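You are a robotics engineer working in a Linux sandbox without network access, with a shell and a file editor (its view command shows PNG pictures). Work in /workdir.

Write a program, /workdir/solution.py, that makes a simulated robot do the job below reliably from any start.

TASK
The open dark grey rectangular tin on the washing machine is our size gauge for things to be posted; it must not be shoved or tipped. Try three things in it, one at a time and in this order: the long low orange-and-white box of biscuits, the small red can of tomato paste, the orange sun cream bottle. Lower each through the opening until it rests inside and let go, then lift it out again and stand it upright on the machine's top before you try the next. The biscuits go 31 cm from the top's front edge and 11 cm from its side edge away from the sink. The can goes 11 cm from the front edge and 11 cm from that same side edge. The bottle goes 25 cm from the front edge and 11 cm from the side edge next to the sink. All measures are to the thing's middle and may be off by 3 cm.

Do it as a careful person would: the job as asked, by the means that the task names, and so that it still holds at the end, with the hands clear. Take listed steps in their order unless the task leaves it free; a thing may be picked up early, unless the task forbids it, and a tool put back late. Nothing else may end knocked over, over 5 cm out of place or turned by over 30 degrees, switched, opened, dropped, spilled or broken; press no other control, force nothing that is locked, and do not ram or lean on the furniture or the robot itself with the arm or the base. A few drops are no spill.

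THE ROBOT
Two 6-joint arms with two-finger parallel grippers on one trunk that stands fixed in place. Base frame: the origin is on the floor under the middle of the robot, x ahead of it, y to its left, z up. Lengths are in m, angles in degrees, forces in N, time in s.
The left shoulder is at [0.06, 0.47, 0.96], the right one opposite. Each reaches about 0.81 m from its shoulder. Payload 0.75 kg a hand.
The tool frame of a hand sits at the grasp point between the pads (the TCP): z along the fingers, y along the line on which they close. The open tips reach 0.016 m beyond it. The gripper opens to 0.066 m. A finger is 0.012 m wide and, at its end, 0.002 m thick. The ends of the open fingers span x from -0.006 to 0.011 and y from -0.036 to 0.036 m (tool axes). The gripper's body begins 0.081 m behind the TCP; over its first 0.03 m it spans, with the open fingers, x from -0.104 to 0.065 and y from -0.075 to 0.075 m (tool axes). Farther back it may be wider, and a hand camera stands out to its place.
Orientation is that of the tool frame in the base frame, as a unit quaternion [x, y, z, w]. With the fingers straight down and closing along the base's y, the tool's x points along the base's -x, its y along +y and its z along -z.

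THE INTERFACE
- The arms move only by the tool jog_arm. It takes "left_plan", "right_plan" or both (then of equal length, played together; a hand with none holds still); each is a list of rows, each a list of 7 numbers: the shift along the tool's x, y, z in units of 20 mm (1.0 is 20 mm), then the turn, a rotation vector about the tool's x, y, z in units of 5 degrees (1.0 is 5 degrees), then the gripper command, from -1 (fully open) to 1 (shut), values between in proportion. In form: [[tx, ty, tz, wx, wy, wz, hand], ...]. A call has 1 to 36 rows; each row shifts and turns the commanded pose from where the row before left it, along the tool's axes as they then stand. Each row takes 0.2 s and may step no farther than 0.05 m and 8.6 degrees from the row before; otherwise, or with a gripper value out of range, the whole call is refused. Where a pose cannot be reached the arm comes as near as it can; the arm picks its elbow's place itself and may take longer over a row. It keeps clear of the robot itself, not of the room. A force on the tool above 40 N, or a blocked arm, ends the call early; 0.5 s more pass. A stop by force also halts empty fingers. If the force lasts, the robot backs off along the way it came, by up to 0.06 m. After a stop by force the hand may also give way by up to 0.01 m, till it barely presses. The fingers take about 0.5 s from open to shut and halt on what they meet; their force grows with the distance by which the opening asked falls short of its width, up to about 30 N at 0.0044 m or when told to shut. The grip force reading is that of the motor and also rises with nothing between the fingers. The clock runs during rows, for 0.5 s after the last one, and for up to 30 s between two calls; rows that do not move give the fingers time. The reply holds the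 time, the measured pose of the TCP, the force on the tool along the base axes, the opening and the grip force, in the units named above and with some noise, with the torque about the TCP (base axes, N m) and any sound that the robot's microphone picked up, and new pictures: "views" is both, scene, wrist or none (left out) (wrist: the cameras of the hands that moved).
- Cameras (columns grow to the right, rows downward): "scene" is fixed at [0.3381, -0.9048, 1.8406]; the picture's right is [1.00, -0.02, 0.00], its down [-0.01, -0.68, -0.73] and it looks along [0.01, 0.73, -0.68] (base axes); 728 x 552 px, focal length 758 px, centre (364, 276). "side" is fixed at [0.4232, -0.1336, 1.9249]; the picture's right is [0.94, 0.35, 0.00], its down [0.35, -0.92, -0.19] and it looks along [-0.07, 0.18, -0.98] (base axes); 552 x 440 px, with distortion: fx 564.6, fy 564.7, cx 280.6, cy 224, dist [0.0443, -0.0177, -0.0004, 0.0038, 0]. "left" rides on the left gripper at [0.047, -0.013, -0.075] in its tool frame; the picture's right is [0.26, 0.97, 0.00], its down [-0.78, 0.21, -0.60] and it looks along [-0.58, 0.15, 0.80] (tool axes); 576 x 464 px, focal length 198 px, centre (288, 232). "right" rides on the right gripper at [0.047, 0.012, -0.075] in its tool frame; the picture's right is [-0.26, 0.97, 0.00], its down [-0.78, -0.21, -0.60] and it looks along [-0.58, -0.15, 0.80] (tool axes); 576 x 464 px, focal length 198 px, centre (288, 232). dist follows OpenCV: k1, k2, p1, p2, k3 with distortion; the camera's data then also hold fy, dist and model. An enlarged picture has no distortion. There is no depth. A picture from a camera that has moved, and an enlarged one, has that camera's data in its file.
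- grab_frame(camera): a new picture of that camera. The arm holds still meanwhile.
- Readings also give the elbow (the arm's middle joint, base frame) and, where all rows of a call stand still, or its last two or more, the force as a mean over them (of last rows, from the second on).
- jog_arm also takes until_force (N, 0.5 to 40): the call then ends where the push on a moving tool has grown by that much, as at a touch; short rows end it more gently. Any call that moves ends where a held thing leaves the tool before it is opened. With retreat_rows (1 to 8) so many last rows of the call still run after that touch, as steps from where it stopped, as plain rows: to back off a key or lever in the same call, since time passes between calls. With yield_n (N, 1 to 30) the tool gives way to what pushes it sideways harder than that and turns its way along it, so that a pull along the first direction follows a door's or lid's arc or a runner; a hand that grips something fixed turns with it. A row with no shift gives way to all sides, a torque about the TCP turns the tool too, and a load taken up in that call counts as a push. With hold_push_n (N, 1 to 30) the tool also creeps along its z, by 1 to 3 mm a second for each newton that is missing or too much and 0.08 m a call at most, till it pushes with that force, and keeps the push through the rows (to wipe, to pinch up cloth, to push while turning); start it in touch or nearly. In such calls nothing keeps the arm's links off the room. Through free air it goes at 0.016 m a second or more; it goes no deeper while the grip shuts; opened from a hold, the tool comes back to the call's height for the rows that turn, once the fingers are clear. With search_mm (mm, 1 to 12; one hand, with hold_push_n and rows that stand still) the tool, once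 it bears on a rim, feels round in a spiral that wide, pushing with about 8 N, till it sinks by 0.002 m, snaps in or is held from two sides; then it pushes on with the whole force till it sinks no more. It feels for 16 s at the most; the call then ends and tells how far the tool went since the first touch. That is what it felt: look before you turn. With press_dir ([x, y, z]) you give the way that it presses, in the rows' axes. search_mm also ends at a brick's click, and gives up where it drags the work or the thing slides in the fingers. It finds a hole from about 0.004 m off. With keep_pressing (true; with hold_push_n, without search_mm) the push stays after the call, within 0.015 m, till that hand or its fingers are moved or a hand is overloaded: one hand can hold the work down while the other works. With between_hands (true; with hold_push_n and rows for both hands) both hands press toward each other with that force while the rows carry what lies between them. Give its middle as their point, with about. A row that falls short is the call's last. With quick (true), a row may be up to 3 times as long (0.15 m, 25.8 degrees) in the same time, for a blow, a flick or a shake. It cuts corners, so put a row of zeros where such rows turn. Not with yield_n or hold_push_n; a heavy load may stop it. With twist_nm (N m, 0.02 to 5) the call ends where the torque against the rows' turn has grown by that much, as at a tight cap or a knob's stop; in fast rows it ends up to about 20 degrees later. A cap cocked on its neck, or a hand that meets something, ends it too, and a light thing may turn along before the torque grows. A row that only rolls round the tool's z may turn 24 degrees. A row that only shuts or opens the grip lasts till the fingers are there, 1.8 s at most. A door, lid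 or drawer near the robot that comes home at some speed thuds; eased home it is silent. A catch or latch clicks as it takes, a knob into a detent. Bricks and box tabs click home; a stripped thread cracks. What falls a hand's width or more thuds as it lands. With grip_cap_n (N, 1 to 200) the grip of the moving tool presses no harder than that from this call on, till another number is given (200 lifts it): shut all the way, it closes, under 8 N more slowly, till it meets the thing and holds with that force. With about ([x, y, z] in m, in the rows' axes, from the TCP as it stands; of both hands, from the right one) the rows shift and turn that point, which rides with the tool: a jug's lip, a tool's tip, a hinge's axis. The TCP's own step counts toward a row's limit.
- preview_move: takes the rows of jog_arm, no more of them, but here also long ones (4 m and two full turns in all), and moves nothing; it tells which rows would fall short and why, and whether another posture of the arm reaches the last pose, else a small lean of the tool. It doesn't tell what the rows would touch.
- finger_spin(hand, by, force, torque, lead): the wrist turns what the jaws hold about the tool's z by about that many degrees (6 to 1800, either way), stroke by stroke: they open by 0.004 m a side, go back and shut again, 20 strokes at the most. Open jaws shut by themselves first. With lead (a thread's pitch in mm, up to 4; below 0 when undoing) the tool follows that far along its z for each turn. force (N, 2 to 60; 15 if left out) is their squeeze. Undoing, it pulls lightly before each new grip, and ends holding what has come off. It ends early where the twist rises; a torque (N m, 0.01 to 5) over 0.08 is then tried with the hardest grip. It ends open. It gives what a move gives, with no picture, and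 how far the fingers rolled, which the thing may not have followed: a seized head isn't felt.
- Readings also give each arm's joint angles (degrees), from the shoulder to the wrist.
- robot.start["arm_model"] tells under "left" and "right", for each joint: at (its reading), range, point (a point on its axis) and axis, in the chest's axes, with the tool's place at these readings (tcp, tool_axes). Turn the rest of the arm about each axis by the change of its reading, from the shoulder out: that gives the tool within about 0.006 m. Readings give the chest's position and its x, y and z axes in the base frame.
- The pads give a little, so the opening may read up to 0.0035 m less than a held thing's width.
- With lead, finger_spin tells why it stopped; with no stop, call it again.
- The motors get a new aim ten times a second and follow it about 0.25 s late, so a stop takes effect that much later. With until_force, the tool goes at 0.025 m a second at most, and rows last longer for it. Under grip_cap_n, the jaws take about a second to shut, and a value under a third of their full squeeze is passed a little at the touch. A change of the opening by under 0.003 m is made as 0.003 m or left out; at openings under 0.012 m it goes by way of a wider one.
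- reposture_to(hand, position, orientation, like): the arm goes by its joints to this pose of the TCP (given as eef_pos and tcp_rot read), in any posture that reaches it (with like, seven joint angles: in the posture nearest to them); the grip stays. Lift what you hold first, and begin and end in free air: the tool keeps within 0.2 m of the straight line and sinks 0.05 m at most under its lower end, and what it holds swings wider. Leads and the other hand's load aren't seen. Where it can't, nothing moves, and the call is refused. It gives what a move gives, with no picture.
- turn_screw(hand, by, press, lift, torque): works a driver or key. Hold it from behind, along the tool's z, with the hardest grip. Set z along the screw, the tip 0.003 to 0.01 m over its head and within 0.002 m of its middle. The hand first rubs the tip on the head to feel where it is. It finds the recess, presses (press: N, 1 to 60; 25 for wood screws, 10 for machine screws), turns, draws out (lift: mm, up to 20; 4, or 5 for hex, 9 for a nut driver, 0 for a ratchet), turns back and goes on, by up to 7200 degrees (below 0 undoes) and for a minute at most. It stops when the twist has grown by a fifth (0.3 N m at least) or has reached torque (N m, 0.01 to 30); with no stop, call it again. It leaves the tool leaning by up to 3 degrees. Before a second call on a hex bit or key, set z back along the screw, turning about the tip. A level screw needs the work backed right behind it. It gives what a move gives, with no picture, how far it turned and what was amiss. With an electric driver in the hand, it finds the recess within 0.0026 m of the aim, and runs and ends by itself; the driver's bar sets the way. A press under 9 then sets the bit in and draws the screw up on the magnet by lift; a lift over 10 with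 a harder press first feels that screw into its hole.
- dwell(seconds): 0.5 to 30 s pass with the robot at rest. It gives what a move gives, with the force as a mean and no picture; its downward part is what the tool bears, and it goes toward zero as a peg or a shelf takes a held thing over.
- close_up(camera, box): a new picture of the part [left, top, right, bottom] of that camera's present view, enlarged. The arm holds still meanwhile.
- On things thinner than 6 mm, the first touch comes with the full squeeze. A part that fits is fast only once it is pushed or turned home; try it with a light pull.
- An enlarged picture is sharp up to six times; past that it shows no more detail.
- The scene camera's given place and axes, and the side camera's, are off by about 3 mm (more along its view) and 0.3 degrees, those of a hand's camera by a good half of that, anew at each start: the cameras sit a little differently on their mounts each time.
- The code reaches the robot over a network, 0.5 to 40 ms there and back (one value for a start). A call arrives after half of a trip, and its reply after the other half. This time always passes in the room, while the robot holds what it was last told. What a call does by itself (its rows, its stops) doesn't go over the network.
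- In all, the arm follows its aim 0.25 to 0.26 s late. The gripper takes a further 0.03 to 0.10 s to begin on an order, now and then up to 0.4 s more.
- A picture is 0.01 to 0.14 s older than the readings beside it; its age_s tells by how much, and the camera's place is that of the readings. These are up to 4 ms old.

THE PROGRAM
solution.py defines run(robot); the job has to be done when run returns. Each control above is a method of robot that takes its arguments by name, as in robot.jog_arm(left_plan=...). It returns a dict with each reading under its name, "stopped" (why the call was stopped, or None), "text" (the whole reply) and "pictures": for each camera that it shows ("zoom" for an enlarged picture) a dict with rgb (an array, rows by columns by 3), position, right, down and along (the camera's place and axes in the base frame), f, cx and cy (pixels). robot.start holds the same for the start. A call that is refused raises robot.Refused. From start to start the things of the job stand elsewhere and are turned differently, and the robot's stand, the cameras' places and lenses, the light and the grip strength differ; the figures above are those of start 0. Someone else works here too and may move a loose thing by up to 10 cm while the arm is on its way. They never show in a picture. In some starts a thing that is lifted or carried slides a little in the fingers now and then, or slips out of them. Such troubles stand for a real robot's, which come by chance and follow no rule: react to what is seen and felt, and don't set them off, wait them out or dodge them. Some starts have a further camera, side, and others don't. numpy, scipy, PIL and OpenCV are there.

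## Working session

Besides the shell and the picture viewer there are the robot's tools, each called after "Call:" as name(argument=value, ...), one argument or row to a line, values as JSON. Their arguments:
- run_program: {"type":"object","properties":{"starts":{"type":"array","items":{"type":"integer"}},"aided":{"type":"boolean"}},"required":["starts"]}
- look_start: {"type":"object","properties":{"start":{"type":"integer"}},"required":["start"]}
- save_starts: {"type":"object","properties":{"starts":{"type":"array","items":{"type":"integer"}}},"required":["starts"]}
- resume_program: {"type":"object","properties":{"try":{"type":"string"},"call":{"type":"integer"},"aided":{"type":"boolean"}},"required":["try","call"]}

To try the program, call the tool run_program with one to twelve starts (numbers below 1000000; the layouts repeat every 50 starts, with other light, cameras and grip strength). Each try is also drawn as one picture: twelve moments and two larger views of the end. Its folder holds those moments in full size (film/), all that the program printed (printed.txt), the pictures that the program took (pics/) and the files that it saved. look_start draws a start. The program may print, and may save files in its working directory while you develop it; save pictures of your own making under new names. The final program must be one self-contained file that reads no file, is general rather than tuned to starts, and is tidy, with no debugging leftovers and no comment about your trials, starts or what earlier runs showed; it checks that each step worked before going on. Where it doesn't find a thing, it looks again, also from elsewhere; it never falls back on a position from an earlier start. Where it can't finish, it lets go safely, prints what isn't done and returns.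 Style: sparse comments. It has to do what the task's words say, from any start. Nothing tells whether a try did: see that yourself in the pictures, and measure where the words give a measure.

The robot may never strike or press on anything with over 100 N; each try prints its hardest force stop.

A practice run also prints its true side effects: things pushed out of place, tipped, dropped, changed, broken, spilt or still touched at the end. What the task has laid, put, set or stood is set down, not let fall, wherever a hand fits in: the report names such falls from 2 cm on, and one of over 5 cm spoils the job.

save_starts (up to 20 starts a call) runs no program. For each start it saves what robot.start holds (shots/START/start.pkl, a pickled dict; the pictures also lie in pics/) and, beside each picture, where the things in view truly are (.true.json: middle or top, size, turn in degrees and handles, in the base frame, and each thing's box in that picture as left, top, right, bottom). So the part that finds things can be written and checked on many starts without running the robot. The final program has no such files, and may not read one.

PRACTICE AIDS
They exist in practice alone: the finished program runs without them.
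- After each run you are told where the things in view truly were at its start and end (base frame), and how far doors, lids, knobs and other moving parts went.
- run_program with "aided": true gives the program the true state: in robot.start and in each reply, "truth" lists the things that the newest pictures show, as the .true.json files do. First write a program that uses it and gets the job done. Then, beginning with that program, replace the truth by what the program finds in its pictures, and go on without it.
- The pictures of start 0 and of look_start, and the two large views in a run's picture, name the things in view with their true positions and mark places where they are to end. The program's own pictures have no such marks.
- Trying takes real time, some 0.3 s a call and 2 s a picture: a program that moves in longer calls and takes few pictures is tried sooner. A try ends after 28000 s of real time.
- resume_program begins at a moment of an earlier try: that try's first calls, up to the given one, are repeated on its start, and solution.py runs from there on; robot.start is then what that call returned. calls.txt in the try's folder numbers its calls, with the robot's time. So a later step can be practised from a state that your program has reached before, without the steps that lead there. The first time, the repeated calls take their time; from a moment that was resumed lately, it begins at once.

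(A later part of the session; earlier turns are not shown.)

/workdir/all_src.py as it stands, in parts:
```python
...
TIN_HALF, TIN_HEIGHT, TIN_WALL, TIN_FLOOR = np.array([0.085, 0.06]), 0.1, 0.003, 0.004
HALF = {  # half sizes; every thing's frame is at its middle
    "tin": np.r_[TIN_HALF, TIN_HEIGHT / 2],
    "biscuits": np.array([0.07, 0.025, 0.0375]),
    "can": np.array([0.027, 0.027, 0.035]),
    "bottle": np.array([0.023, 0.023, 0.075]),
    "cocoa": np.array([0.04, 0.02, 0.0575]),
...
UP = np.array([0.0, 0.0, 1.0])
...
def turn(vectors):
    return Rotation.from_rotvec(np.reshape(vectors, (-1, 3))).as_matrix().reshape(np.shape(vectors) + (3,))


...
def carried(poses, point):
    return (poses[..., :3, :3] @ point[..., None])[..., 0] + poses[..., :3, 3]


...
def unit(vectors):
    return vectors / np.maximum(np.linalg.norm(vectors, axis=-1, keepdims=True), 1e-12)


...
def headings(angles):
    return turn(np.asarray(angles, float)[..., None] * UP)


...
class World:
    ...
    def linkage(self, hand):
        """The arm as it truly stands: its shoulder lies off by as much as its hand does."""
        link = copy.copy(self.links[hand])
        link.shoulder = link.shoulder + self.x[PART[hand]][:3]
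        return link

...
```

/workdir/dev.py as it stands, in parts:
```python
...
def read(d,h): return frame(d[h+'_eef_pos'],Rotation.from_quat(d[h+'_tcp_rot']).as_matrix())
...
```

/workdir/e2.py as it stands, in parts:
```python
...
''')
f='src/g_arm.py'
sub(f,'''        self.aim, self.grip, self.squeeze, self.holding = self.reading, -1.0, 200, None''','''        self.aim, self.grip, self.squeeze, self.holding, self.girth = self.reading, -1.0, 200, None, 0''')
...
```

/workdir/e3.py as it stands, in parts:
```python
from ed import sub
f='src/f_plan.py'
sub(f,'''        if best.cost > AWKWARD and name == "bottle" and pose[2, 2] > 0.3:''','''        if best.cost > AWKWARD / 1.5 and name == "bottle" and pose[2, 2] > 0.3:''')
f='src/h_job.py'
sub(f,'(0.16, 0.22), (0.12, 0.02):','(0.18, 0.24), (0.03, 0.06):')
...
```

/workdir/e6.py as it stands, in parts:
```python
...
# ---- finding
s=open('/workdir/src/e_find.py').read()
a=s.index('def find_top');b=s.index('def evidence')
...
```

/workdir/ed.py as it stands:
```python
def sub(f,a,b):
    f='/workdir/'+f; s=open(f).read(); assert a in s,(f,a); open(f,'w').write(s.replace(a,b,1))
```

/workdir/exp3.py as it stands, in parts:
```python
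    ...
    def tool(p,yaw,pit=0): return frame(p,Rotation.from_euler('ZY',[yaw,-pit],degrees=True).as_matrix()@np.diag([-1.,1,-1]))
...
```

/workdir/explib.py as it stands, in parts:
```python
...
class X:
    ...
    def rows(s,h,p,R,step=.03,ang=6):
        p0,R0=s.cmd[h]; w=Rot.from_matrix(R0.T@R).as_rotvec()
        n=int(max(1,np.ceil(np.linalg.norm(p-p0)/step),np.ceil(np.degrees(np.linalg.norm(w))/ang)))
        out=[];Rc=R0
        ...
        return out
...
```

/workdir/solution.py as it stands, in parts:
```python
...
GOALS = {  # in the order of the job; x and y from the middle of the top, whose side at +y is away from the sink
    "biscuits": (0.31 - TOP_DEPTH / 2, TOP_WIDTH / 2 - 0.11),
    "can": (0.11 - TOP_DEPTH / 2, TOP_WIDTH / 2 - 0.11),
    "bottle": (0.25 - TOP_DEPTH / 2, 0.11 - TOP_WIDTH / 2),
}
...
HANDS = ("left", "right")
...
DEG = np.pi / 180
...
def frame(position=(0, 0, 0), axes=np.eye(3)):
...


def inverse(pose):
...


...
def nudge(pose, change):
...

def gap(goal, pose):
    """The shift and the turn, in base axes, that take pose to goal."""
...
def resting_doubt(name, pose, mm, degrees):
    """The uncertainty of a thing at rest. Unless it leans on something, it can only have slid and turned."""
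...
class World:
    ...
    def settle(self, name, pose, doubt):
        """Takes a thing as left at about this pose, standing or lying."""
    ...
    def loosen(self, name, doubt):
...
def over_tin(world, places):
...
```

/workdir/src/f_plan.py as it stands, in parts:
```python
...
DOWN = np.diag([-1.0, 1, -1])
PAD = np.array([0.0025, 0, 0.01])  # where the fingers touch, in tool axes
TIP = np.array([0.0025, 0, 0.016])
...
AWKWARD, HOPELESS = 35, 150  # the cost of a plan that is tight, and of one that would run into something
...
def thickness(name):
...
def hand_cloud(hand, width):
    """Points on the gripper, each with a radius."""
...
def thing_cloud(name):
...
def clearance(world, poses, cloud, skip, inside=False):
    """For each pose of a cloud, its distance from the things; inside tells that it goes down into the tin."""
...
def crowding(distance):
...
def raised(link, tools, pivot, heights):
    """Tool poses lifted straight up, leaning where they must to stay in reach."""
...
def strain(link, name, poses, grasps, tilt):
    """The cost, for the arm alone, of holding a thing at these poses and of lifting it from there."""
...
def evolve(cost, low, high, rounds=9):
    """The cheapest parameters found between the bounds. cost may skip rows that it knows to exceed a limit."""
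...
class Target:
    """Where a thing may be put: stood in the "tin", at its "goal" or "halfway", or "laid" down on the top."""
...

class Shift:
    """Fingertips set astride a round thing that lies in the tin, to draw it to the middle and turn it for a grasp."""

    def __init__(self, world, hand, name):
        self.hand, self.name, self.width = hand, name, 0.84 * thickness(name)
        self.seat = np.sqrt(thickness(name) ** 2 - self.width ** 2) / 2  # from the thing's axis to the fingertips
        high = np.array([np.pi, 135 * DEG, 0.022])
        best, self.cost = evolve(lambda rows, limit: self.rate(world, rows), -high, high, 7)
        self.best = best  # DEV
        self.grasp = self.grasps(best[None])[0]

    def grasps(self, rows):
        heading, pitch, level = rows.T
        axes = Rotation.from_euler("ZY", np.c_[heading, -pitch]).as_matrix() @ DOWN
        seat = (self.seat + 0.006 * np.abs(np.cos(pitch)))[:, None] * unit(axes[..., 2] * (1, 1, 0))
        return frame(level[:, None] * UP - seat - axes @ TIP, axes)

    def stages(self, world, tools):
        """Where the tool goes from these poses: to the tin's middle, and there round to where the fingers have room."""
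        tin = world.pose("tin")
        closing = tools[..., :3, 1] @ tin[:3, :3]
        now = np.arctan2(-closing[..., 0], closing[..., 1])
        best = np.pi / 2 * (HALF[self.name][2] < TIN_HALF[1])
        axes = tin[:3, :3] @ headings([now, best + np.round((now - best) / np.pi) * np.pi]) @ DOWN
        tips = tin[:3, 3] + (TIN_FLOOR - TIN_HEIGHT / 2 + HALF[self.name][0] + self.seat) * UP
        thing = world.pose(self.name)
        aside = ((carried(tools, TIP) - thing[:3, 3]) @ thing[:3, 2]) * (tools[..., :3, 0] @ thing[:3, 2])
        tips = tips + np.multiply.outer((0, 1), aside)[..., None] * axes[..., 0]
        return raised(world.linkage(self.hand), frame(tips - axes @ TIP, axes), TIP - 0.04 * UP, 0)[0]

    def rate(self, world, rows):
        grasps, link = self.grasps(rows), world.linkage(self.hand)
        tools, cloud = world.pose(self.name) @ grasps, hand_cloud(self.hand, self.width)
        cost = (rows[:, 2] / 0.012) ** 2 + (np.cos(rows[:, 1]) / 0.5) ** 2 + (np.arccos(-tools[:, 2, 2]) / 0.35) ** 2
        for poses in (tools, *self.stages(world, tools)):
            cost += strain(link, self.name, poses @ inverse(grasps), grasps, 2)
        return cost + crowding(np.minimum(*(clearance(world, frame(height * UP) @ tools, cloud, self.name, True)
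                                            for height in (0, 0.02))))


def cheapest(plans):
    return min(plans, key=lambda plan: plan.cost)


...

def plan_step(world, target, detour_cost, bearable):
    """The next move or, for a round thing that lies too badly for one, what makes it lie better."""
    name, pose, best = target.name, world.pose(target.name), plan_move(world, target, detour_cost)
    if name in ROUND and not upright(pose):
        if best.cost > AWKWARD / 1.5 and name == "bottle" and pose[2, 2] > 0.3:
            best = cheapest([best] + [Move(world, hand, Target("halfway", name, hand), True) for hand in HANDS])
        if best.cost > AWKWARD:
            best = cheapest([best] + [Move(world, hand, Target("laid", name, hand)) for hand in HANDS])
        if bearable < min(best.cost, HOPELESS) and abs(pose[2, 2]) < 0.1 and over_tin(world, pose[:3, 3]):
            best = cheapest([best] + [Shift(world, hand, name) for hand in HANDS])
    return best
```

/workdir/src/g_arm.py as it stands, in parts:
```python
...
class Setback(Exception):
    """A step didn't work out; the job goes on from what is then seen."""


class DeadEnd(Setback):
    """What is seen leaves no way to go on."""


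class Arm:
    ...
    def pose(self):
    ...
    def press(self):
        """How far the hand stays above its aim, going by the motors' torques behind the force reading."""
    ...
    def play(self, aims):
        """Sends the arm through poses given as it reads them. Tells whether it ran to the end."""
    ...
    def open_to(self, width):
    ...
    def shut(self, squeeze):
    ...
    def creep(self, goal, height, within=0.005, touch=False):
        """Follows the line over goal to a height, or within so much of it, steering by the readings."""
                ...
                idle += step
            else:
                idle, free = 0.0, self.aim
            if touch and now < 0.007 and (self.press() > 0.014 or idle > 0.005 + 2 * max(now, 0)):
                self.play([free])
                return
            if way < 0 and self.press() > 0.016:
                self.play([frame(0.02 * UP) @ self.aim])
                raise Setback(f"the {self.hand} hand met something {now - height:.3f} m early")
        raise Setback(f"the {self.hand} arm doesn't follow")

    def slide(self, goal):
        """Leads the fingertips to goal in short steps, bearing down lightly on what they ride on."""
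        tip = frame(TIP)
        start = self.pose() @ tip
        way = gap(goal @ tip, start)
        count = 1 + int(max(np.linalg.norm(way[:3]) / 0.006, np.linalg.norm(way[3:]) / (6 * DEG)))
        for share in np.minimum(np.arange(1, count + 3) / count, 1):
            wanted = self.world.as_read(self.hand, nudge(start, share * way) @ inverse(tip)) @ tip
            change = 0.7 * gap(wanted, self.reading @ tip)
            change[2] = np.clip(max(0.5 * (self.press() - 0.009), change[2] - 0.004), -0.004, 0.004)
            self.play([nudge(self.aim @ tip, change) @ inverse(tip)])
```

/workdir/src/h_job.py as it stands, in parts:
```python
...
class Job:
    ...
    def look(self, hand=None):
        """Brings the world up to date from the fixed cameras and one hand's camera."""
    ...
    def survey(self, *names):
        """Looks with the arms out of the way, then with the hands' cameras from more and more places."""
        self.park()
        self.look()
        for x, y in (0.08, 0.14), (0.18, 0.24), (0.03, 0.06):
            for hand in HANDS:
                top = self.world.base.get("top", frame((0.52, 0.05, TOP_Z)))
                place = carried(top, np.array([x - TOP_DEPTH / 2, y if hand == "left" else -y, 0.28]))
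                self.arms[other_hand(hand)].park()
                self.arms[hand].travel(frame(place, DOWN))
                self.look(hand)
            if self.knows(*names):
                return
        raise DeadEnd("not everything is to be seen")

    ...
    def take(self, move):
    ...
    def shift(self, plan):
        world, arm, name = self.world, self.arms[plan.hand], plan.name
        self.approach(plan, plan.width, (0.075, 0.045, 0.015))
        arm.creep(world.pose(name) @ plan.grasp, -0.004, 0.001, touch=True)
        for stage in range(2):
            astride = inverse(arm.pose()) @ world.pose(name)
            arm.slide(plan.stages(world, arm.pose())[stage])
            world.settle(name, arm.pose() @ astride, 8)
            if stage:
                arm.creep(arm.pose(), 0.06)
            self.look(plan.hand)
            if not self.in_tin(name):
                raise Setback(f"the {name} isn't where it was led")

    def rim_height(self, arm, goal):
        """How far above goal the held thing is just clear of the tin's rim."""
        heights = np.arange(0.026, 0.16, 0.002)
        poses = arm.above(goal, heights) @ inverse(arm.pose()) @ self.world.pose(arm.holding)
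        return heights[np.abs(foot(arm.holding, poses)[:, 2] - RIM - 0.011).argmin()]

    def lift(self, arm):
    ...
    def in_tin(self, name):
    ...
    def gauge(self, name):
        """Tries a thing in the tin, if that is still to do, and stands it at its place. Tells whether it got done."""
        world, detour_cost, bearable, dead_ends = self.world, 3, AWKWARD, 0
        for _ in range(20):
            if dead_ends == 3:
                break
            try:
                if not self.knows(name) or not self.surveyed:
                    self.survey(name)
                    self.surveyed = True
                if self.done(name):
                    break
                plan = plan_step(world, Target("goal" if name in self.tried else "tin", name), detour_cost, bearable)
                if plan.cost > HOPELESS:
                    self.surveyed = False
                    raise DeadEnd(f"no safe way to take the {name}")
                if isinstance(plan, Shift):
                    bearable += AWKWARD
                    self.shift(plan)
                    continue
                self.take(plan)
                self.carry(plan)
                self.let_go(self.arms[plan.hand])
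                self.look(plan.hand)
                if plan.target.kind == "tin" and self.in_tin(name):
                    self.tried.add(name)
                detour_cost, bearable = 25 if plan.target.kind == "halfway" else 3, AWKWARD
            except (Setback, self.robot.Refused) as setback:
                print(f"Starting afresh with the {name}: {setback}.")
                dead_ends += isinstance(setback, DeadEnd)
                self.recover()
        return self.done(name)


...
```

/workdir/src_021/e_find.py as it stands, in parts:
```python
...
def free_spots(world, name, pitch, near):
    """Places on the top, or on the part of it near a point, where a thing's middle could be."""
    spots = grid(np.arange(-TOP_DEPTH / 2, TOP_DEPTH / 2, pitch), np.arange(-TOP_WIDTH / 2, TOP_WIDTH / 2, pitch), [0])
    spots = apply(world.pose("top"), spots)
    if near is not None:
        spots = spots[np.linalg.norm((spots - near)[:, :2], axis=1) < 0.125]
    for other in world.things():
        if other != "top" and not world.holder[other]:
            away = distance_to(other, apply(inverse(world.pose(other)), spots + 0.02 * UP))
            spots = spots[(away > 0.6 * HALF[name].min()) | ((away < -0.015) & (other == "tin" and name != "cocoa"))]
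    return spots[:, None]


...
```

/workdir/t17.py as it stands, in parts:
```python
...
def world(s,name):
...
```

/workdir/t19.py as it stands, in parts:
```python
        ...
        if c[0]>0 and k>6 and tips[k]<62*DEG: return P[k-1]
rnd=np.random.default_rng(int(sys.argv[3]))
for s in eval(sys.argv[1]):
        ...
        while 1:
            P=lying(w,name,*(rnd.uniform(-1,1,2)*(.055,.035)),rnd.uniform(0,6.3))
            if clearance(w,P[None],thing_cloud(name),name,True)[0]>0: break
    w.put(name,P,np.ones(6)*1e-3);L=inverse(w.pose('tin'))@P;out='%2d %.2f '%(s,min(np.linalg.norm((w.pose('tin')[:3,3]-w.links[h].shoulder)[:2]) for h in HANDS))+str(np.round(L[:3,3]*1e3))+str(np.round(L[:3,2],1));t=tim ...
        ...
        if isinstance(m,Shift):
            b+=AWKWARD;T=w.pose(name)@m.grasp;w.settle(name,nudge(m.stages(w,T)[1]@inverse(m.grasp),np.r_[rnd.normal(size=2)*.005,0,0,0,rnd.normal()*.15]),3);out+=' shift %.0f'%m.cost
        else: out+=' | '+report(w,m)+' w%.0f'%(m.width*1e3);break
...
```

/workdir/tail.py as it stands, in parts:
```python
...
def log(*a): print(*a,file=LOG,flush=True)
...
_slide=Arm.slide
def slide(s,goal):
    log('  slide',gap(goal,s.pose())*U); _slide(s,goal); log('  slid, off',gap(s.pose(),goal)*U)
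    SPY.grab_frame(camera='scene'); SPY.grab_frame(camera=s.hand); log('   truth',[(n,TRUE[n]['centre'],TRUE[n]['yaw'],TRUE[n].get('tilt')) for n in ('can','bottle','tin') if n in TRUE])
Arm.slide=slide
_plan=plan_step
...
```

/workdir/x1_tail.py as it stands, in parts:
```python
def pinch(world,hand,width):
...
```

```bash
cd /workdir; grep -h "shift" runs/022_start{7,2,14,13,30}/log.txt | grep PLAN | grep can; cat > e4.py <<'EOF'
from ed import sub
f='src/e_find.py'
sub(f,'''        if other != "top" and not world.holder[other]:''','''        if other != "top" and not world.holder[other] and not (name == "tin" and other in GOALS):''')
f='src/g_arm.py'
sub(f,'''        """Leads the fingertips to goal in short steps, bearing down lightly on what they ride on."""
        tip = frame(TIP)
''','''        """Leads the fingertips to goal in short steps, as long as they stay on what they lightly pinch."""
        tip, width = frame(TIP), self.world.width[self.hand]
''')
sub(f,'''            change[2] = np.clip(max(0.5 * (self.press() - 0.009), change[2] - 0.004), -0.004, 0.004)
            self.play([nudge(self.aim @ tip, change) @ inverse(tip)])
''','''            change[2] = np.clip(change[2] + max(self.press() - 0.012, 0), -0.004, 0.004)
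            self.play([nudge(self.aim @ tip, change) @ inverse(tip)])
            if self.world.width[self.hand] < 0.6 * width:
                return False
        return True
''')
f='src/h_job.py'
sub(f,'''        arm.creep(world.pose(name) @ plan.grasp, -0.004, 0.001, touch=True)
        for stage in range(2):
            astride = inverse(arm.pose()) @ world.pose(name)
            arm.slide(plan.stages(world, arm.pose())[stage])
            world.settle(name, arm.pose() @ astride, 8)
            if stage:
                arm.creep(arm.pose(), 0.06)
            self.look(plan.hand)
            if not self.in_tin(name):
                raise Setback(f"the {name} isn't where it was led")
''','''        arm.creep(world.pose(name) @ plan.grasp, -0.001, 0.001, touch=True)
        arm.shut(4)
        tin = world.pose("tin")
        for stage in range(2):
            astride = inverse(arm.pose()) @ world.pose(name)
            kept = arm.slide(plan.stages(world, arm.pose())[stage])
            world.settle(name, arm.pose() @ astride, 8)
            world.loosen("tin", resting_doubt("tin", tin, 3, 2))
            self.look(plan.hand)
            if not kept or not self.in_tin(name) or np.linalg.norm(gap(world.pose("tin"), tin)[:2]) > 0.01:
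                break
        arm.open_to(world.width[plan.hand] + 0.004)
        arm.creep(arm.pose(), 0.06)
        self.look(plan.hand)
''')
sub('src/f_plan.py','np.array([np.pi, 135 * DEG, 0.022])','np.array([np.pi, 135 * DEG, 0.01])')
sub('tail.py','''_slide(s,goal); log(''','''k=_slide(s,goal); log(''')
sub('tail.py','''if n in TRUE])
Arm.slide''','''if n in TRUE]); return k
Arm.slide''')
EOF
python3 e4.py; cat > x5_tail.py <<'EOF'

def _run(robot):
    job=Job(robot);job.world.dropped.add('can');job.survey('can')
    for i in range(2):
        m=plan_step(job.world,Target('tin','can'),3,20)
        if not isinstance(m,Shift): break
        job.shift(m)
    else: plan_step(job.world,Target('tin','can'),3,999)
EOF
./mk.sh; cat x5_tail.py >> solution.py
cat > sh.sh <<'EOF'
grep -v "^ *clear" runs/$1/log.txt | awk '/PLAN|FALLEN|SAY|Error/{print;next} /creep from .* to -[14]\./{g=1} /creep from .* to 60/{g=0} g' | cut -c1-230 | sed 's/ str [0-9.]*//; s/ q [0-9. ]*tau [-0-9. ]*P/ P/; s/| top[^|]*//; s/| bis[^|]*//; s/| bot.*//; s/ t[0-9.]* [lr] n1//; s/(.bottle[^)]*)//; s/lag \[\( *[-0-9.]*\)\( *[-0-9.]*\)\( *[-0-9.]*\)[^]]*\]/lag\1\2\3/' | sed 's/stopped in row.*left the tool.*/LEFT/'
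EOF
chmod +x sh.sh
```

```text
PLAN c168 t213 can shift left cost 16.2 pitch 92 level -16 lean 2
PLAN c79 t113 can shift left cost 18.4 pitch -84 level -6 lean 11
PLAN c143 t179 can shift right cost 15.6 pitch 105 level -5 lean 15
PLAN c301 t342 can shift right cost 14.0 pitch 106 level 13 lean 19
PLAN c630 t690 can shift right cost 24.2 pitch 109 level -5 lean 22
PLAN c141 t177 can shift left cost 11.0 pitch 105 level 2 lean 18
PLAN c408 t445 can shift left cost 21.4 pitch 91 level 5 lean 16
PLAN c155 t209 can shift left cost 13.8 pitch 109 level -19 lean 20
PLAN c223 t282 can shift left cost 15.8 pitch 106 level -13 lean 18
PLAN c503 t564 can shift left cost 18.0 pitch 106 level -18 lean 19
PLAN c76 t138 can shift left cost 23.4 pitch -105 level -17 lean 16
PLAN c362 t433 can shift left cost 12.5 pitch 114 level -1 lean 24
ok
```

Call:
resume_program(
  try="022_start7",
  call=168,
  aided=true,
)

```text
start 7: the program ran to its end; ended at 367 s after 105 calls; force stops 0; side effects: none; picture: runs/023_start7/film.png
truly, at the start (base frame, m): box of biscuits middle [0.421, 0.337, 0.857], turned -90.0 degrees; dark box top [0.532, 0.115, 0.824], turned 19.0 degrees; washer top top [0.504, 0.125, 0.82], turned -180.0 degrees; tin middle [0.609, -0.113, 0.855], turned 74.0 degrees; sun cream bottle middle [0.301, -0.143, 0.895], turned -49.0 degrees; biscuit tin middle [0.532, 0.115, 0.87], turned 19.0 degrees; washing machine programme dial middle [0.248, 0.11, 0.724], turned to 0.0 degrees (shut 0.0, open 315.0); washing machine soap drawer middle [0.323, 0.302, 0.714], slid to 0.0 (shut 0.0, open 0.15); washing machine no-spin key middle [0.258, -0.043, 0.695], slid to -0.0 (shut 0.0, open 0.003); washing machine start key middle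 [0.258, -0.079, 0.695], slid to -0.0 (shut 0.0, open 0.003); washing machine cold wash key middle [0.258, -0.007, 0.695], slid to -0.0 (shut 0.0, open 0.003); washing machine power key middle [0.258, -0.115, 0.695], slid to -0.0 (shut 0.0, open 0.003); drinking water tap lever middle [0.535, -0.37, 0.926], turned to 0.0 degrees (shut 0.0, open 80.0)
truly, at the end (base frame, m): box of biscuits middle [0.421, 0.337, 0.857], turned -90.0 degrees; dark box top [0.528, 0.112, 0.824], turned 19.0 degrees; washer top top [0.504, 0.125, 0.82], turned -180.0 degrees; tin middle [0.489, 0.1, 0.85], turned 127.0 degrees; sun cream bottle middle [0.301, -0.143, 0.895], turned -49.0 degrees; biscuit tin middle [0.528, 0.112, 0.87], turned 19.0 degrees; box of cocoa middle [0.71, 0.066, 0.877], turned -180.0 degrees; washing machine programme dial middle [0.248, 0.11, 0.724], turned to 0.0 degrees (shut 0.0, open 315.0); washing machine soap drawer middle [0.323, 0.302, 0.714], slid to 0.0 (shut 0.0, open 0.15); washing machine no-spin key middle [0.258, -0.043, 0.695], slid to -0.0 (shut 0.0, open 0.003); washing machine start key middle [0.258, -0.079, 0.695], slid to -0.0 (shut 0.0, open 0.003); washing machine power key middle [0.258, -0.115, 0.695], slid to -0.0 (shut 0.0, open 0.003)
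truly, parts that move: washing machine programme dial turns from 0 (shut) to 315 (open) degrees: 0 at the start, 0 to 0 on the way, 0 at the end; washing machine soap drawer slides from 0 (shut) to 150 (open) mm: 0 at the start, 0 to 0 on the way, 0 at the end; washing machine no-spin key slides from 0 (shut) to 3 (open) mm: -0 at the start, -0 to -0 on the way, -0 at the end; washing machine start key slides from 0 (shut) to 3 (open) mm: -0 at the start, -0 to -0 on the way, -0 at the end; washing machine cold wash key slides from 0 (shut) to 3 (open) mm: -0 at the start, -0 to -0 on the way, -0 at the end; washing machine power key slides from 0 (shut) to 3 (open) mm: -0 at the start, -0 to -0 on the way, -0 at the end; drinking water tap lever turns from 0 (shut) to 80 (open) degrees: 0 at the start, 0 to 0 on the way, 0 at the end
```

Call:
resume_program(
  try="022_start2",
  call=79,
  aided=true,
)

```text
start 2: the program ran to its end; ended at 277 s after 111 calls; force stops 0; side effects: tomato paste tin was dropped, not set down; picture: runs/024_start2/film.png
truly, at the start (base frame, m): box of biscuits middle [0.466, 0.253, 0.857], turned -90.0 degrees; dark box top [0.489, -0.011, 0.824], turned 97.0 degrees; washer top top [0.504, 0.024, 0.82], turned 180.0 degrees; tin middle [0.545, -0.165, 0.855], turned 95.0 degrees; sun cream bottle middle [0.385, -0.181, 0.895], turned 127.0 degrees; biscuit tin middle [0.489, -0.011, 0.87], turned 97.0 degrees; washing machine programme dial middle [0.248, 0.009, 0.724], turned to 0.0 degrees (shut 0.0, open 315.0); washing machine cold wash key middle [0.258, -0.108, 0.695], slid to -0.0 (shut 0.0, open 0.003); washing machine no-spin key middle [0.258, -0.144, 0.695], slid to -0.0 (shut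 0.0, open 0.003); washing machine start key middle [0.258, -0.18, 0.695], slid to -0.0 (shut 0.0, open 0.003); washing machine power key middle [0.258, -0.216, 0.695], slid to -0.0 (shut 0.0, open 0.003); washing machine soap drawer middle [0.323, 0.202, 0.714], slid to 0.0 (shut 0.0, open 0.15)
truly, at the end (base frame, m): box of biscuits middle [0.466, 0.253, 0.857], turned -90.0 degrees; dark box top [0.504, -0.009, 0.824], turned 97.0 degrees; washer top top [0.504, 0.024, 0.82], turned 180.0 degrees; tin middle [0.521, 0.001, 0.85], turned -17.0 degrees; sun cream bottle middle [0.385, -0.181, 0.895], turned 127.0 degrees; biscuit tin middle [0.504, -0.009, 0.87], turned 97.0 degrees; box of cocoa middle [0.71, -0.042, 0.877], turned 180.0 degrees; washing machine programme dial middle [0.248, 0.009, 0.724], turned to 0.0 degrees (shut 0.0, open 315.0)
truly, parts that move: washing machine programme dial turns from 0 (shut) to 315 (open) degrees: 0 at the start, 0 to 0 on the way, 0 at the end; washing machine cold wash key slides from 0 (shut) to 3 (open) mm: -0 at the start, -0 to -0 on the way, -0 at the end; washing machine no-spin key slides from 0 (shut) to 3 (open) mm: -0 at the start, -0 to -0 on the way, -0 at the end; washing machine start key slides from 0 (shut) to 3 (open) mm: -0 at the start, -0 to -0 on the way, -0 at the end; washing machine power key slides from 0 (shut) to 3 (open) mm: -0 at the start, -0 to -0 on the way, -0 at the end; washing machine soap drawer slides from 0 (shut) to 150 (open) mm: 0 at the start, 0 to 0 on the way, 0 at the end; drinking water tap lever turns from 0 (shut) to 80 (open) degrees: 0 at the start, 0 to 0 on the way, 0 at the end
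```

```bash
cd /workdir; ./sh.sh 023_start7; echo; ./sh.sh 024_start2
```

```text
FALLEN can in tin frame [-40.3  -6.  -19. ] axis [-93.2 -36.3   0. ] true tilt 90 cpu 12
PLAN c17 t264 can shift left cost 15.7 pitch 98 level 2 lean 8
  creep from 15.8 to -1.0
    c42 tcp [488.3  89.9 891. ] lag-2.4 -1.6 -3.9 w 44.9 gf 0 F 19 P -3
    c43 tcp [489.   89.2 884.8] lag-2.1 -2.2 -5.5 w 44.9 gf 0 F 20 P -5
    c44 tcp [488.8  89.5 881.5] lag-2.2 -2.2 -6.8 w 45.2 gf 0 F 24 P -6
  crept to -1.2 (-1.0) in 3, off [ 0.1 -0.3  0.   0.7  0.7 -0. ]
    c45 t316.7 l n7 tcp [488.4  89.3 884.1] lag-2.6 -2.4 -4.2 w 39.8 gf 9 F 17 P 6
  slide [38.3 18.  -2.4  5.7 -6.2  0.2]
    c46 tcp [488.5  89.5 884.2] lag-5.9 -3.9 -3.8 w 39.4 gf 2 F 11 P 0
   !! call 47 LEFT
    c47 tcp [497.2  92.3 890.3] lag0. 0. 0. w 23.8 gf 2 F 13 P -1
  slid, off [-29.6 -15.    8.6  -4.8   4.4  -0.3]
   truth [('can', [0.494, 0.092, 0.85], 128.0, 90), , ('tin', [0.528, 0.112, 0.87], 19.0, 0)]
LOOK 6 c53 t320.1 cpu 0.1 left [ 0.3  0.7  0.2 -0.   0.   0. ] 7/0.82  | tin 16/0.92 e(1 -3 -0 0.2d) | can 5/0.62 e(-1 -3 1) 
    c54 t321.6 l n3 tcp [497.7  92.7 890.7] lag 0.3 -0.3  0.2 w 22.2 gf 0 F 31 P 0
FALLEN can in tin frame [-38.4  -8.5 -19. ] axis [-94.4 -32.9   0. ] true tilt 90 cpu 11
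PLAN c61 t325 can shift left cost 15.6 pitch 95 level -2 lean 7
  creep from 17.1 to -1.0
    c82 tcp [492.8  91.7 886.4] lag 0.9  0.9 -4.1 w 45.2 gf 0 F 24 P -7
    c83 tcp [493.8  90.2 884.3] lag 1.1  0.2 -3.4 w 45.2 gf 0 F 22 P -9
    c84 tcp [493.4  90.4 882.7] lag 0.7 -0.  -3.1 w 45.2 gf 0 F 21 P -8
    c85 tcp [493.4  90.6 880.6] lag 0.4 -0.1 -3.2 w 45.2 gf 1 F 23 P -3
  crept to -1.6 (-1.0) in 4, off [-0.3 -0.2  0.   0.5  0.6 -0.2]
    c86 t354.1 l n7 tcp [493.8  90.5 883. ] lag 0.8 -0.2 -0.8 w 41.3 gf 4 F 20 P -0
  slide [33.  17.3 -1.3  5.5 -2.   0.2]
   !! call 87 LEFT
    c87 tcp [495.7  92.  889.9] lag0. 0. 0. w 25.0 gf 2 F 7 P -1
    c88 tcp [499.9  92.1 893.4] lag-1.1 -2.3  7.4 w 2.3 gf 4 F 7 P 11
  slid, off [-26.9 -15.7  11.8  -4.8   1.1  -0.2]
   truth [('can', [0.497, 0.088, 0.851], 127.0, 90), , ('tin', [0.528, 0.112, 0.87], 19.0, 0)]
LOOK 11 c94 t358.6 cpu 3.0 left [ 0.2  0.7  0.7  0.  -0.1 -0. ] 10/0.68  | tin 16/0.95 e(0 -2 0 0.3d) | can 8/0.54 e(0 -1 0) 
    c95 t363.1 l n3 tcp [500.6  92.9 894.1] lag-0.6 -2.2  7.4 w 4.3 gf 0 F 11 P 6
FALLEN can in tin frame [-35.3 -12.6 -19. ] axis [95.3 30.3 -0.1] true tilt 90 cpu 9
PLAN c102 t367 can laid left cost 64.4 roll 10 pitch 86 depth 28

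FALLEN can in tin frame [ 25.6 -14.2 -19. ] axis [ 84.5 -53.5  -0. ] true tilt 90 cpu 12
PLAN c15 t151 can shift left cost 17.9 pitch -84 level -6 lean 11
  creep from 13.1 to -1.0
    c40 tcp [494.9  17.5 890.3] lag-0.6 -1.6  6.1 w 45.0 gf 0 F 8 P 7
    c41 tcp [495.5  16.3 886.8] lag-0.1 -2.   7.3 w 45.0 gf 0 F 5 P 6
    c42 tcp [494.2  16.  881.6] lag-1.  -2.4  5.3 w 45.0 gf 0 F 15 P 4
  crept to -0.3 (-1.0) in 3, off [-0.9 -0.4 -0.  -0.2 -0.1 -0.2]
    c43 t197.3 l n7 tcp [494.2  15.9 882.4] lag-1.  -2.5  6.1 w 40.4 gf 3 F 26 P 10
  slide [  2.9 -30.8   1.2  -4.1  -5.5   0.8]
    c44 tcp [495.1  12.6 883.5] lag-0.4 -2.2  7. w 37.9 gf 1 F 33 P 6
    c45 tcp [496.3   7.  885.3] lag 0.8 -2.9  9.3 w 32.9 gf 4 F 33 P 11
   !! call 46 LEFT
    c46 tcp [496.6   2.8 886.7] lag0. 0. 0. w 29.2 gf 4 F 15 P -4
    c47 tcp [498.   -1.8 891.6] lag 1.7  0.7  7.3 w 12.4 gf 0 F 13 P 7
  slid, off [ 0.9 13.1  8.   1.3  1.9 -0.3]
   truth [('can', [0.518, 0.003, 0.85], -19.0, 90), , ('tin', [0.502, -0.009, 0.87], 97.0, 0)]
LOOK 6 c53 t203.4 cpu 0.2 left [ 0.7 -0.1  0.3  0.  -0.  -0.1] 10/0.86  | tin 14/0.88 e(-8 3 0 0.1d) | can 10/0.74 e(-8 3 1) 
    c54 t205.1 l n3 tcp [499.   -2.7 891.1] lag 2.1 -0.1  6.5 w 4.1 gf 0 F 25 P 8
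FALLEN can in tin frame [ 11.1 -18.3 -19. ] axis [ 91.8 -39.5   0. ] true tilt 90 cpu 14
PLAN c62 t209 can shift right cost 16.0 pitch 116 level 1 lean 26
  creep from 19.1 to -1.0
    c87 tcp [509.6   3.7 896.5] lag 5.4 -1.7 -5.9 w 45.0 gf 0 F 15 P 2
    c88 tcp [509.    3.2 889.4] lag 6.2 -2.6 -6.3 w 45.0 gf 0 F 16 P -0
    c89 tcp [508.7   4.  887.9] lag 6.8 -2.8 -4.2 w 45.0 gf 0 F 14 P 2
    c90 tcp [508.5   3.6 883.2] lag 7.2 -3.4 -6. w 45.0 gf 0 F 14 P 4
  crept to -0.4 (-1.0) in 4, off [ 0.9 -0.7  0.  -0.8  0.5  0.1]
    c91 t266.2 r n7 tcp [508.1   4.9 885.7] lag 6.9 -2.1 -3.5 w 39.4 gf 2 F 10 P 7
  slide [-6.4 -4.6 -2.  -8.7 -0.1 -2.2]
   !! call 92 LEFT
    c92 tcp [506.    3.2 888.3] lag0. 0. 0. w 33.1 gf 3 F 15 P -0
    c93 tcp [504.3   0.6 892.8] lag 1.3 -0.6  7.6 w 17.1 gf 3 F 6 P 10
  slid, off [ 2.6  0.4  9.1  2.4 -0.6  0.2]
   truth [('can', [0.518, 0.0, 0.85], -18.0, 90), , ('tin', [0.503, -0.01, 0.87], 97.0, 0)]
LOOK 11 c99 t270.4 cpu 0.2 right [-0.8 -0.8  0.9  0.   0.   0.1] 5/0.95  | tin 14/0.94 e(-7 2 0 0.1d) | can 7/0.89 e(-8 4 1) 
    c100 t272.3 r n3 tcp [503.5   1.4 894.5] lag 1.3  0.9  8.5 w 4.0 gf 0 F 18 P 4
FALLEN can in tin frame [ 10.4 -17.7 -19. ] axis [ 90.9 -41.7   0. ] true tilt 90 cpu 12
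PLAN c108 t277 can laid left cost 180.5 roll -10 pitch -69 depth 57
```

```bash
cd /workdir; cat > e5.py <<'EOF'
from ed import sub
import re
f='/workdir/src/f_plan.py'; s=open(f).read()
a=s.index('class Shift:'); b=s.index('def cheapest')
s=s[:a]+'''class Shift:
    """Fingertips set astride a round thing that lies in the tin, to roll and turn it to where it can be grasped."""

    def __init__(self, world, hand, name):
        self.hand, self.name, self.width = hand, name, 0.8 * thickness(name)
        high = np.array([np.pi, 135 * DEG, 0.01])
        best, self.cost = evolve(lambda rows, limit: self.rate_seats(world, rows), -high, high, 7)
        self.best = best  # DEV
        self.grasp = self.grasps(best[None])[0]

    def grasps(self, rows):
        heading, pitch, level = rows.T
        axes = Rotation.from_euler("ZY", np.c_[heading, -pitch]).as_matrix() @ DOWN
        seat = np.sqrt(thickness(self.name) ** 2 - self.width ** 2) / 2 + 0.006 * np.abs(np.cos(pitch))
        return frame(level[:, None] * UP - seat[:, None] * unit(axes[..., 2] * (1, 1, 0)) - axes @ TIP, axes)

    def askew(self, world):
        """The turn that lays the thing across the tin or, if it is too long for that, along it."""
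        x, y = world.pose(self.name)[:3, 2] @ world.pose("tin")[:3, :2]
        return np.arctan(x / y if HALF[self.name][2] < TIN_HALF[1] else -y / x)

    def rate(self, world, poses, tools):
        cloud = hand_cloud(self.hand, self.width)
        room = np.minimum(*(clearance(world, frame(z * UP) @ tools, cloud, self.name, True) for z in (0, 0.02)))
        return (strain(world.linkage(self.hand), self.name, poses, inverse(poses) @ tools, 2) + crowding(room)
                + (np.arccos(np.minimum(-tools[:, 2, 2], 1)) / 0.35) ** 2)

    def rate_seats(self, world, rows):
        link, pose, grasps = world.linkage(self.hand), world.pose(self.name), self.grasps(rows)
        middle = np.r_[world.pose("tin")[:2, 3], pose[2, 3]]
        last = raised(link, frame(middle, headings(self.askew(world)) @ pose[:3, :3]) @ grasps, PAD, 0)[0]
        return (self.rate(world, pose, pose @ grasps) + strain(link, self.name, last @ inverse(grasps), grasps, 2)
                + (rows[:, 2] / 0.008) ** 2 + (np.cos(rows[:, 1]) / 0.5) ** 2)

    def onward(self, world, tool):
        """The tool's next pose, or None if there is no more to gain. It can hardly drag the thing lengthwise."""
        pose, askew = world.pose(self.name), self.askew(world)
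        centre, axis = pose[:3, 3], pose[:3, 2]

        def placed(rows):
            way = headings(rows[:, 2] / 2) @ (rows[:, :2] @ (np.cross(UP, axis), axis))[..., None]
            moved = frame(centre + way[..., 0], headings(rows[:, 2]))
            leaning = frame(axes=turn(rows[:, 3:] @ np.eye(2, 3)))
            return moved @ frame(-centre) @ pose, moved @ leaning @ frame(-centre) @ tool

        def cost(rows, limit=None):
            poses, tools = placed(rows)
            aside = np.linalg.norm((carried(tools, -0.04 * UP) - world.pose("tin")[:3, 3])[:, :2], axis=1)
            return (self.rate(world, poses, tools) + (aside / 0.012) ** 2 + (rows[:, 1] / 0.004) ** 2
                    + crowding(clearance(world, poses, thing_cloud(self.name), self.name, True))
                    + np.abs(askew - rows[:, 2]) / (1.5 * DEG))

        high = np.array([0.022, 0.007, 30 * DEG, 9 * DEG, 9 * DEG])
        best, least = evolve(cost, -high, high, 6)
        off_middle = abs((carried(tool, TIP) - centre) @ axis) > HALF[self.name][2] - 0.013
        return None if off_middle or least > cost(np.zeros((1, 5)))[0] - 4 else placed(best[None])[1][0]


'''+s[b:]
open(f,'w').write(s)
f='src/g_arm.py'
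sub(f,'''        """Leads the fingertips to goal in short steps, as long as they stay on what they lightly pinch."""
        tip, width = frame(TIP), self.world.width[self.hand]
''','''        """Leads the fingertips to goal, bearing down lightly on what they ride on. Tells whether they stayed on it."""
        tip = frame(TIP)
''')
sub(f,'''            change[2] = np.clip(change[2] + max(self.press() - 0.012, 0), -0.004, 0.004)
            self.play([nudge(self.aim @ tip, change) @ inverse(tip)])
            if self.world.width[self.hand] < 0.6 * width:
                return False
''','''            if change[2] > 0.005:
                return False
            change[2] = np.clip(max(0.5 * (self.press() - 0.009), change[2] - 0.004), -0.004, 0.004)
            self.play([nudge(self.aim @ tip, change) @ inverse(tip)])
''')
sub(f,'np.arange(1, count + 3) / count','np.arange(1, count + 2) / count')
f='/workdir/src/h_job.py'; s=open(f).read()
a=s.index('        arm.creep(world.pose(name) @ plan.grasp, -0.001'); b=s.index('    def rim_height')
s=s[:a]+'''        arm.creep(world.pose(name) @ plan.grasp, -0.004, 0.001, touch=True)
        tin = world.pose("tin")
        for _ in range(7):
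            goal, astride = plan.onward(world, arm.pose()), inverse(arm.pose()) @ world.pose(name)
            if goal is None or not arm.slide(goal):
                break
            world.settle(name, arm.pose() @ astride, 6)
            world.loosen("tin", resting_doubt("tin", tin, 2, 1.5))
            self.look(plan.hand)
            if not self.in_tin(name) or np.linalg.norm(gap(world.pose("tin"), tin)[:2]) > 0.008:
                break
        arm.creep(arm.pose(), 0.06)
        self.look(plan.hand)

'''+s[b:]
open(f,'w').write(s)
sub('t19.py',"T=w.pose(name)@m.grasp;w.settle(name,nudge(m.stages(w,T)[1]@inverse(m.grasp),np.r_[rnd.normal(size=2)*.005,0,0,0,rnd.normal()*.15]),3);out+=' shift %.0f'%m.cost","T=w.pose(name)@m.grasp;out+=' shift %.0f'%m.cost;sim(w,m,T)")
sub('t19.py',"rnd=np.random.default_rng(int",'''def sim(w,m,T):
    global out
    for i in range(7):
        G=m.onward(w,T)
        if G is None: break
        P=w.pose(m.name);N=G@inverse(T)@P;w.settle(m.name,N,3);T=G;L=inverse(w.pose('tin'))@w.pose(m.name)
        out+=' (%.0f %.0f %.0f° c%.0f l%.0f)'%(*L[:2,3]*1e3,m.askew(w)/DEG,clearance(w,w.pose(m.name)[None],thing_cloud(m.name),m.name,True)[0]*1e3,np.arccos(-T[2,2])/DEG)
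rnd=np.random.default_rng(int''')
sub('t19.py',"(.055,.035)),rnd.uniform(0,6.3))","(.055,.035)),rnd.normal()*.3+np.pi*rnd.integers(2))")
sub('t19.py',"[0]>0: break","[0]>0 and (name=='bottle' or abs((P[:3,3]-w.pose('tin')[:3,3])@w.pose('tin')[:3,0])>.03): break")
EOF
python3 e5.py; export OMP_NUM_THREADS=1 OPENBLAS_NUM_THREADS=1; (python3 t19.py "[0,2,6,7,12,13,15,30]" can 0 > o1.txt 2>&1 &  python3 t19.py "[1,3,5,8,11,19]" can 1 > o2.txt 2>&1;python3 t19.py "[0,2,8]" flat 1 >> o2.txt 2>&1; wait); cat o1.txt o2.txt | sed 's/ roll.*tilt/ tilt/'
```

```text
 0 0.49 [-41.  12. -19.][1.  0.1 0. ] shift 7 (-28 -4 54° c10 l8) (-29 -0 24° c14 l12) (-7 -4 -0° c18 l3) | laid l cost   6.2 tilt  4 clear 11.0 lean 0/0 w54 29s
 2 0.63 [-40.  16. -19.][1.  0.1 0. ] shift 15 (-29 3 57° c10 l6) (-15 -4 27° c9 l6) (-1 -7 0° c15 l11) | laid r cost  26.6 tilt  9 clear  3.6 lean 0/7 w54 24s
 6 0.62 [-30.   9. -19.][-0.9 -0.5  0. ] shift 13 (-19 -0 29° c14 l13) (-7 -3 -0° c19 l11) | laid l cost  54.1 tilt 11 clear -1.9 lean 1/8 w54 24s
 7 0.59 [ 37.  20. -19.][-0.9  0.4  0. ] shift 18 (24 2 -39° c11 l16) (15 -0 -9° c18 l9) (3 -0 -0° c22 l7) | laid l cost  10.5 tilt  4 clear  8.5 lean 0/8 w54 22s
12 0.64 [-46.  11. -19.][1. 0. 0.] shift 19 (-33 -8 58° c5 l20) (-32 -3 29° c10 l20) (-10 -6 0° c16 l16) | laid l cost  33.7 tilt 16 clear  0.6 lean 0/7 w54 22s
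13 0.62 [ 40. -18. -19.][-1.   0.1  0. ] shift 11 (34 -13 -61° c4 l21) (33 -5 -31° c8 l16) (12 -8 -2° c13 l13) | laid l cost  32.8 tilt 16 clear  0.6 lean 0/7 w54 21s
15 0.63 [-34.   2. -19.][ 1.  -0.1  0. ] shift 16 (-27 3 -52° c12 l6) (-23 0 -22° c15 l9) (-1 3 0° c19 l11) | laid l cost  24.8 tilt  7 clear  3.4 lean 0/7 w54 20s
30 0.62 [-34.  12. -19.][ 1.  -0.2  0. ] shift 10 (-32 9 -49° c5 l19) (-28 5 -19° c11 l16) (-7 6 -0° c16 l13) | laid l cost  32.4 tilt 14 clear  0.4 lean 0/7 w54 19s
 1 0.56 [-33. -17. -19.][1. 0. 0.] shift 6 (-29 -7 60° c10 l4) (-29 -2 29° c11 l7) (-8 -6 -0° c16 l2) | laid l cost   6.6 tilt  4 clear 11.0 lean 0/4 w54 27s
 3 0.55 [ 35.  13. -19.][-1.  -0.1  0. ] shift 8 (30 7 54° c8 l13) (30 1 25° c12 l14) (9 4 -0° c17 l6) | laid l cost   6.7 tilt  4 clear 11.0 lean 0/0 w54 27s
 5 0.58 [ 33. -22. -19.][1.  0.3 0. ] shift 11 (21 -3 45° c10 l12) (13 0 15° c16 l10) (5 0 -0° c22 l5) | laid l cost   8.0 tilt  3 clear 10.6 lean 0/8 w54 25s
 8 0.61 [ 39.  25. -19.][ 1. -0.  0.] shift 13 (30 8 -60° c8 l5) (15 -2 -30° c11 l2) (2 -4 -0° c17 l8) | laid l cost  16.6 tilt  8 clear  6.1 lean 0/7 w54 23s
11 0.62 [-38.  -1. -19.][-1.   0.1  0. ] shift 7 (-30 0 -55° c8 l5) (-25 -0 -25° c14 l7) (-4 3 0° c19 l9) | laid l cost  18.8 tilt  6 clear  6.1 lean 0/7 w54 25s
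19 0.67 [ 46.  23. -19.][ 1. -0.  0.] shift 32 (38 6 -87° c7 l15) (31 -7 -79° c12 l16) shift 15 (24 -9 -73° c12 l17) shift 14 | laid r cost 135.7 tilt 16 clear -6.2 lean 1/8 w54 38s
 0 0.49 [  4. -12. -23.][-1.  0.  0.] shift 4 (0 -11 -0° c7 l8) | laid r cost  43.3 tilt  7 clear  0.6 lean 0/7 w46 19s
 2 0.63 [  1.  18. -23.][-1.   0.2  0. ] shift 26 (0 5 0° c7 l11) (0 -9 0° c7 l10) shift 8 | laid r cost 102.4 tilt 13 clear -1.4 lean 0/5 w46 27s
 8 0.61 [  1.  20. -23.][ 1.  -0.1  0. ] shift 12 (-0 -2 -0° c7 l8) shift 5 | laid l cost  74.8 tilt  3 clear  2.5 lean 0/7 w46 28s
```

```bash
cd /workdir; cat > e6.py <<'EOF'
from ed import sub
f='src/f_plan.py'
sub(f,'detour_cost, bearable):','detour_cost, may_shift):')
sub(f,'''        if bearable < min(best.cost, HOPELESS) and abs(pose[2, 2]) < 0.1 and over_tin(world, pose[:3, 3]):
            best = cheapest([best] + [Shift(world, hand, name) for hand in HANDS])
''','''        if best.cost > AWKWARD and may_shift and abs(pose[2, 2]) < 0.1 and over_tin(world, pose[:3, 3]):
            shift = cheapest(Shift(world, hand, name) for hand in HANDS)
            if shift.cost < best.cost and shift.onward(world, pose @ shift.grasp) is not None:
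                return shift
''')
f='src/g_arm.py'
sub(f,'''what is then seen."""


class DeadEnd(Setback):
    """What is seen leaves no way to go on."""
''','''what is then seen. Its weight uses up patience."""

    def __init__(self, message, weight=1):
        super().__init__(message)
        self.weight = weight
''')
sub(f,'''m early")''','''m early", 3)''')
f='src/h_job.py'
sub(f,'DeadEnd("not everything is to be seen")','Setback("not everything is to be seen", 4)')
sub(f,'DeadEnd(f"no safe way to take the {name}")','Setback(f"no safe way to take the {name}", 4)')
sub(f,'''        world, detour_cost, bearable, dead_ends = self.world, 3, AWKWARD, 0
        for _ in range(20):
            if dead_ends == 3:
                break''','''        world, detour_cost, shifts, patience = self.world, 3, 0, 12
        for _ in range(24):
            if patience <= 0:
                break''')
sub(f,'detour_cost, bearable)','detour_cost, shifts < 4)')
sub(f,'bearable += AWKWARD','shifts += 1')
sub(f,'detour_cost, bearable = 25 if plan.target.kind == "halfway" else 3, AWKWARD','detour_cost, shifts = 25 if plan.target.kind == "halfway" else 3, 0')
sub(f,'dead_ends += isinstance(setback, DeadEnd)','patience -= getattr(setback, "weight", 3)')
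sub('t19.py',"3,b)","3,it<4)")
EOF
python3 e6.py; cat > x5_tail.py <<'EOF'

def _run(robot):
    job=Job(robot);job.world.dropped.add('can');job.survey('can')
    for i in range(3):
        m=plan_step(job.world,Target('tin','can'),3,i<2)
        if not isinstance(m,Shift): break
        job.shift(m)
    if m.cost<150: job.take(m);job.lift(job.arms[m.hand])
EOF
./mk.sh; cat x5_tail.py >> solution.py
```

```text
ok
```

Call:
resume_program(
  try="022_start7",
  call=168,
  aided=true,
)

```text
start 7: the program ran to its end; ended at 403 s after 170 calls; force stops 0; side effects: tomato paste tin is still touched; picture: runs/025_start7/film.png
truly, at the start (base frame, m): box of biscuits middle [0.421, 0.337, 0.857], turned -90.0 degrees; dark box top [0.532, 0.115, 0.824], turned 19.0 degrees; washer top top [0.504, 0.125, 0.82], turned -180.0 degrees; tin middle [0.609, -0.113, 0.855], turned 74.0 degrees; sun cream bottle middle [0.301, -0.143, 0.895], turned -49.0 degrees; biscuit tin middle [0.532, 0.115, 0.87], turned 19.0 degrees; washing machine programme dial middle [0.248, 0.11, 0.724], turned to 0.0 degrees (shut 0.0, open 315.0); washing machine soap drawer middle [0.323, 0.302, 0.714], slid to 0.0 (shut 0.0, open 0.15); washing machine no-spin key middle [0.258, -0.043, 0.695], slid to -0.0 (shut 0.0, open 0.003); washing machine start key middle [0.258, -0.079, 0.695], slid to -0.0 (shut 0.0, open 0.003); washing machine cold wash key middle [0.258, -0.007, 0.695], slid to -0.0 (shut 0.0, open 0.003); washing machine power key middle [0.258, -0.115, 0.695], slid to -0.0 (shut 0.0, open 0.003); drinking water tap lever middle [0.535, -0.37, 0.926], turned to 0.0 degrees (shut 0.0, open 80.0)
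truly, at the end (base frame, m): box of biscuits middle [0.421, 0.337, 0.857], turned -90.0 degrees; dark box top [0.528, 0.112, 0.824], turned 19.0 degrees; tin middle [0.525, 0.099, 0.967], turned -173.0 degrees; sun cream bottle middle [0.301, -0.143, 0.895], turned -49.0 degrees; biscuit tin middle [0.528, 0.112, 0.87], turned 19.0 degrees; box of cocoa middle [0.71, 0.066, 0.877], turned -180.0 degrees; washing machine programme dial middle [0.248, 0.11, 0.724], turned to 0.0 degrees (shut 0.0, open 315.0); washing machine soap drawer middle [0.323, 0.302, 0.714], slid to 0.0 (shut 0.0, open 0.15); washing machine cold wash key middle [0.258, -0.007, 0.695], slid to -0.0 (shut 0.0, open 0.003); washing machine no-spin key middle [0.258, -0.043, 0.695], slid to -0.0 (shut 0.0, open 0.003); washing machine start key middle [0.258, -0.079, 0.695], slid to -0.0 (shut 0.0, open 0.003); washing machine power key middle [0.258, -0.115, 0.695], slid to -0.0 (shut 0.0, open 0.003)
truly, parts that move: washing machine programme dial turns from 0 (shut) to 315 (open) degrees: 0 at the start, 0 to 0 on the way, 0 at the end; washing machine soap drawer slides from 0 (shut) to 150 (open) mm: 0 at the start, 0 to 0 on the way, 0 at the end; washing machine no-spin key slides from 0 (shut) to 3 (open) mm: -0 at the start, -0 to -0 on the way, -0 at the end; washing machine start key slides from 0 (shut) to 3 (open) mm: -0 at the start, -0 to -0 on the way, -0 at the end; washing machine cold wash key slides from 0 (shut) to 3 (open) mm: -0 at the start, -0 to -0 on the way, -0 at the end; washing machine power key slides from 0 (shut) to 3 (open) mm: -0 at the start, -0 to -0 on the way, -0 at the end; drinking water tap lever turns from 0 (shut) to 80 (open) degrees: 0 at the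 start, 0 to 0 on the way, 0 at the end
```

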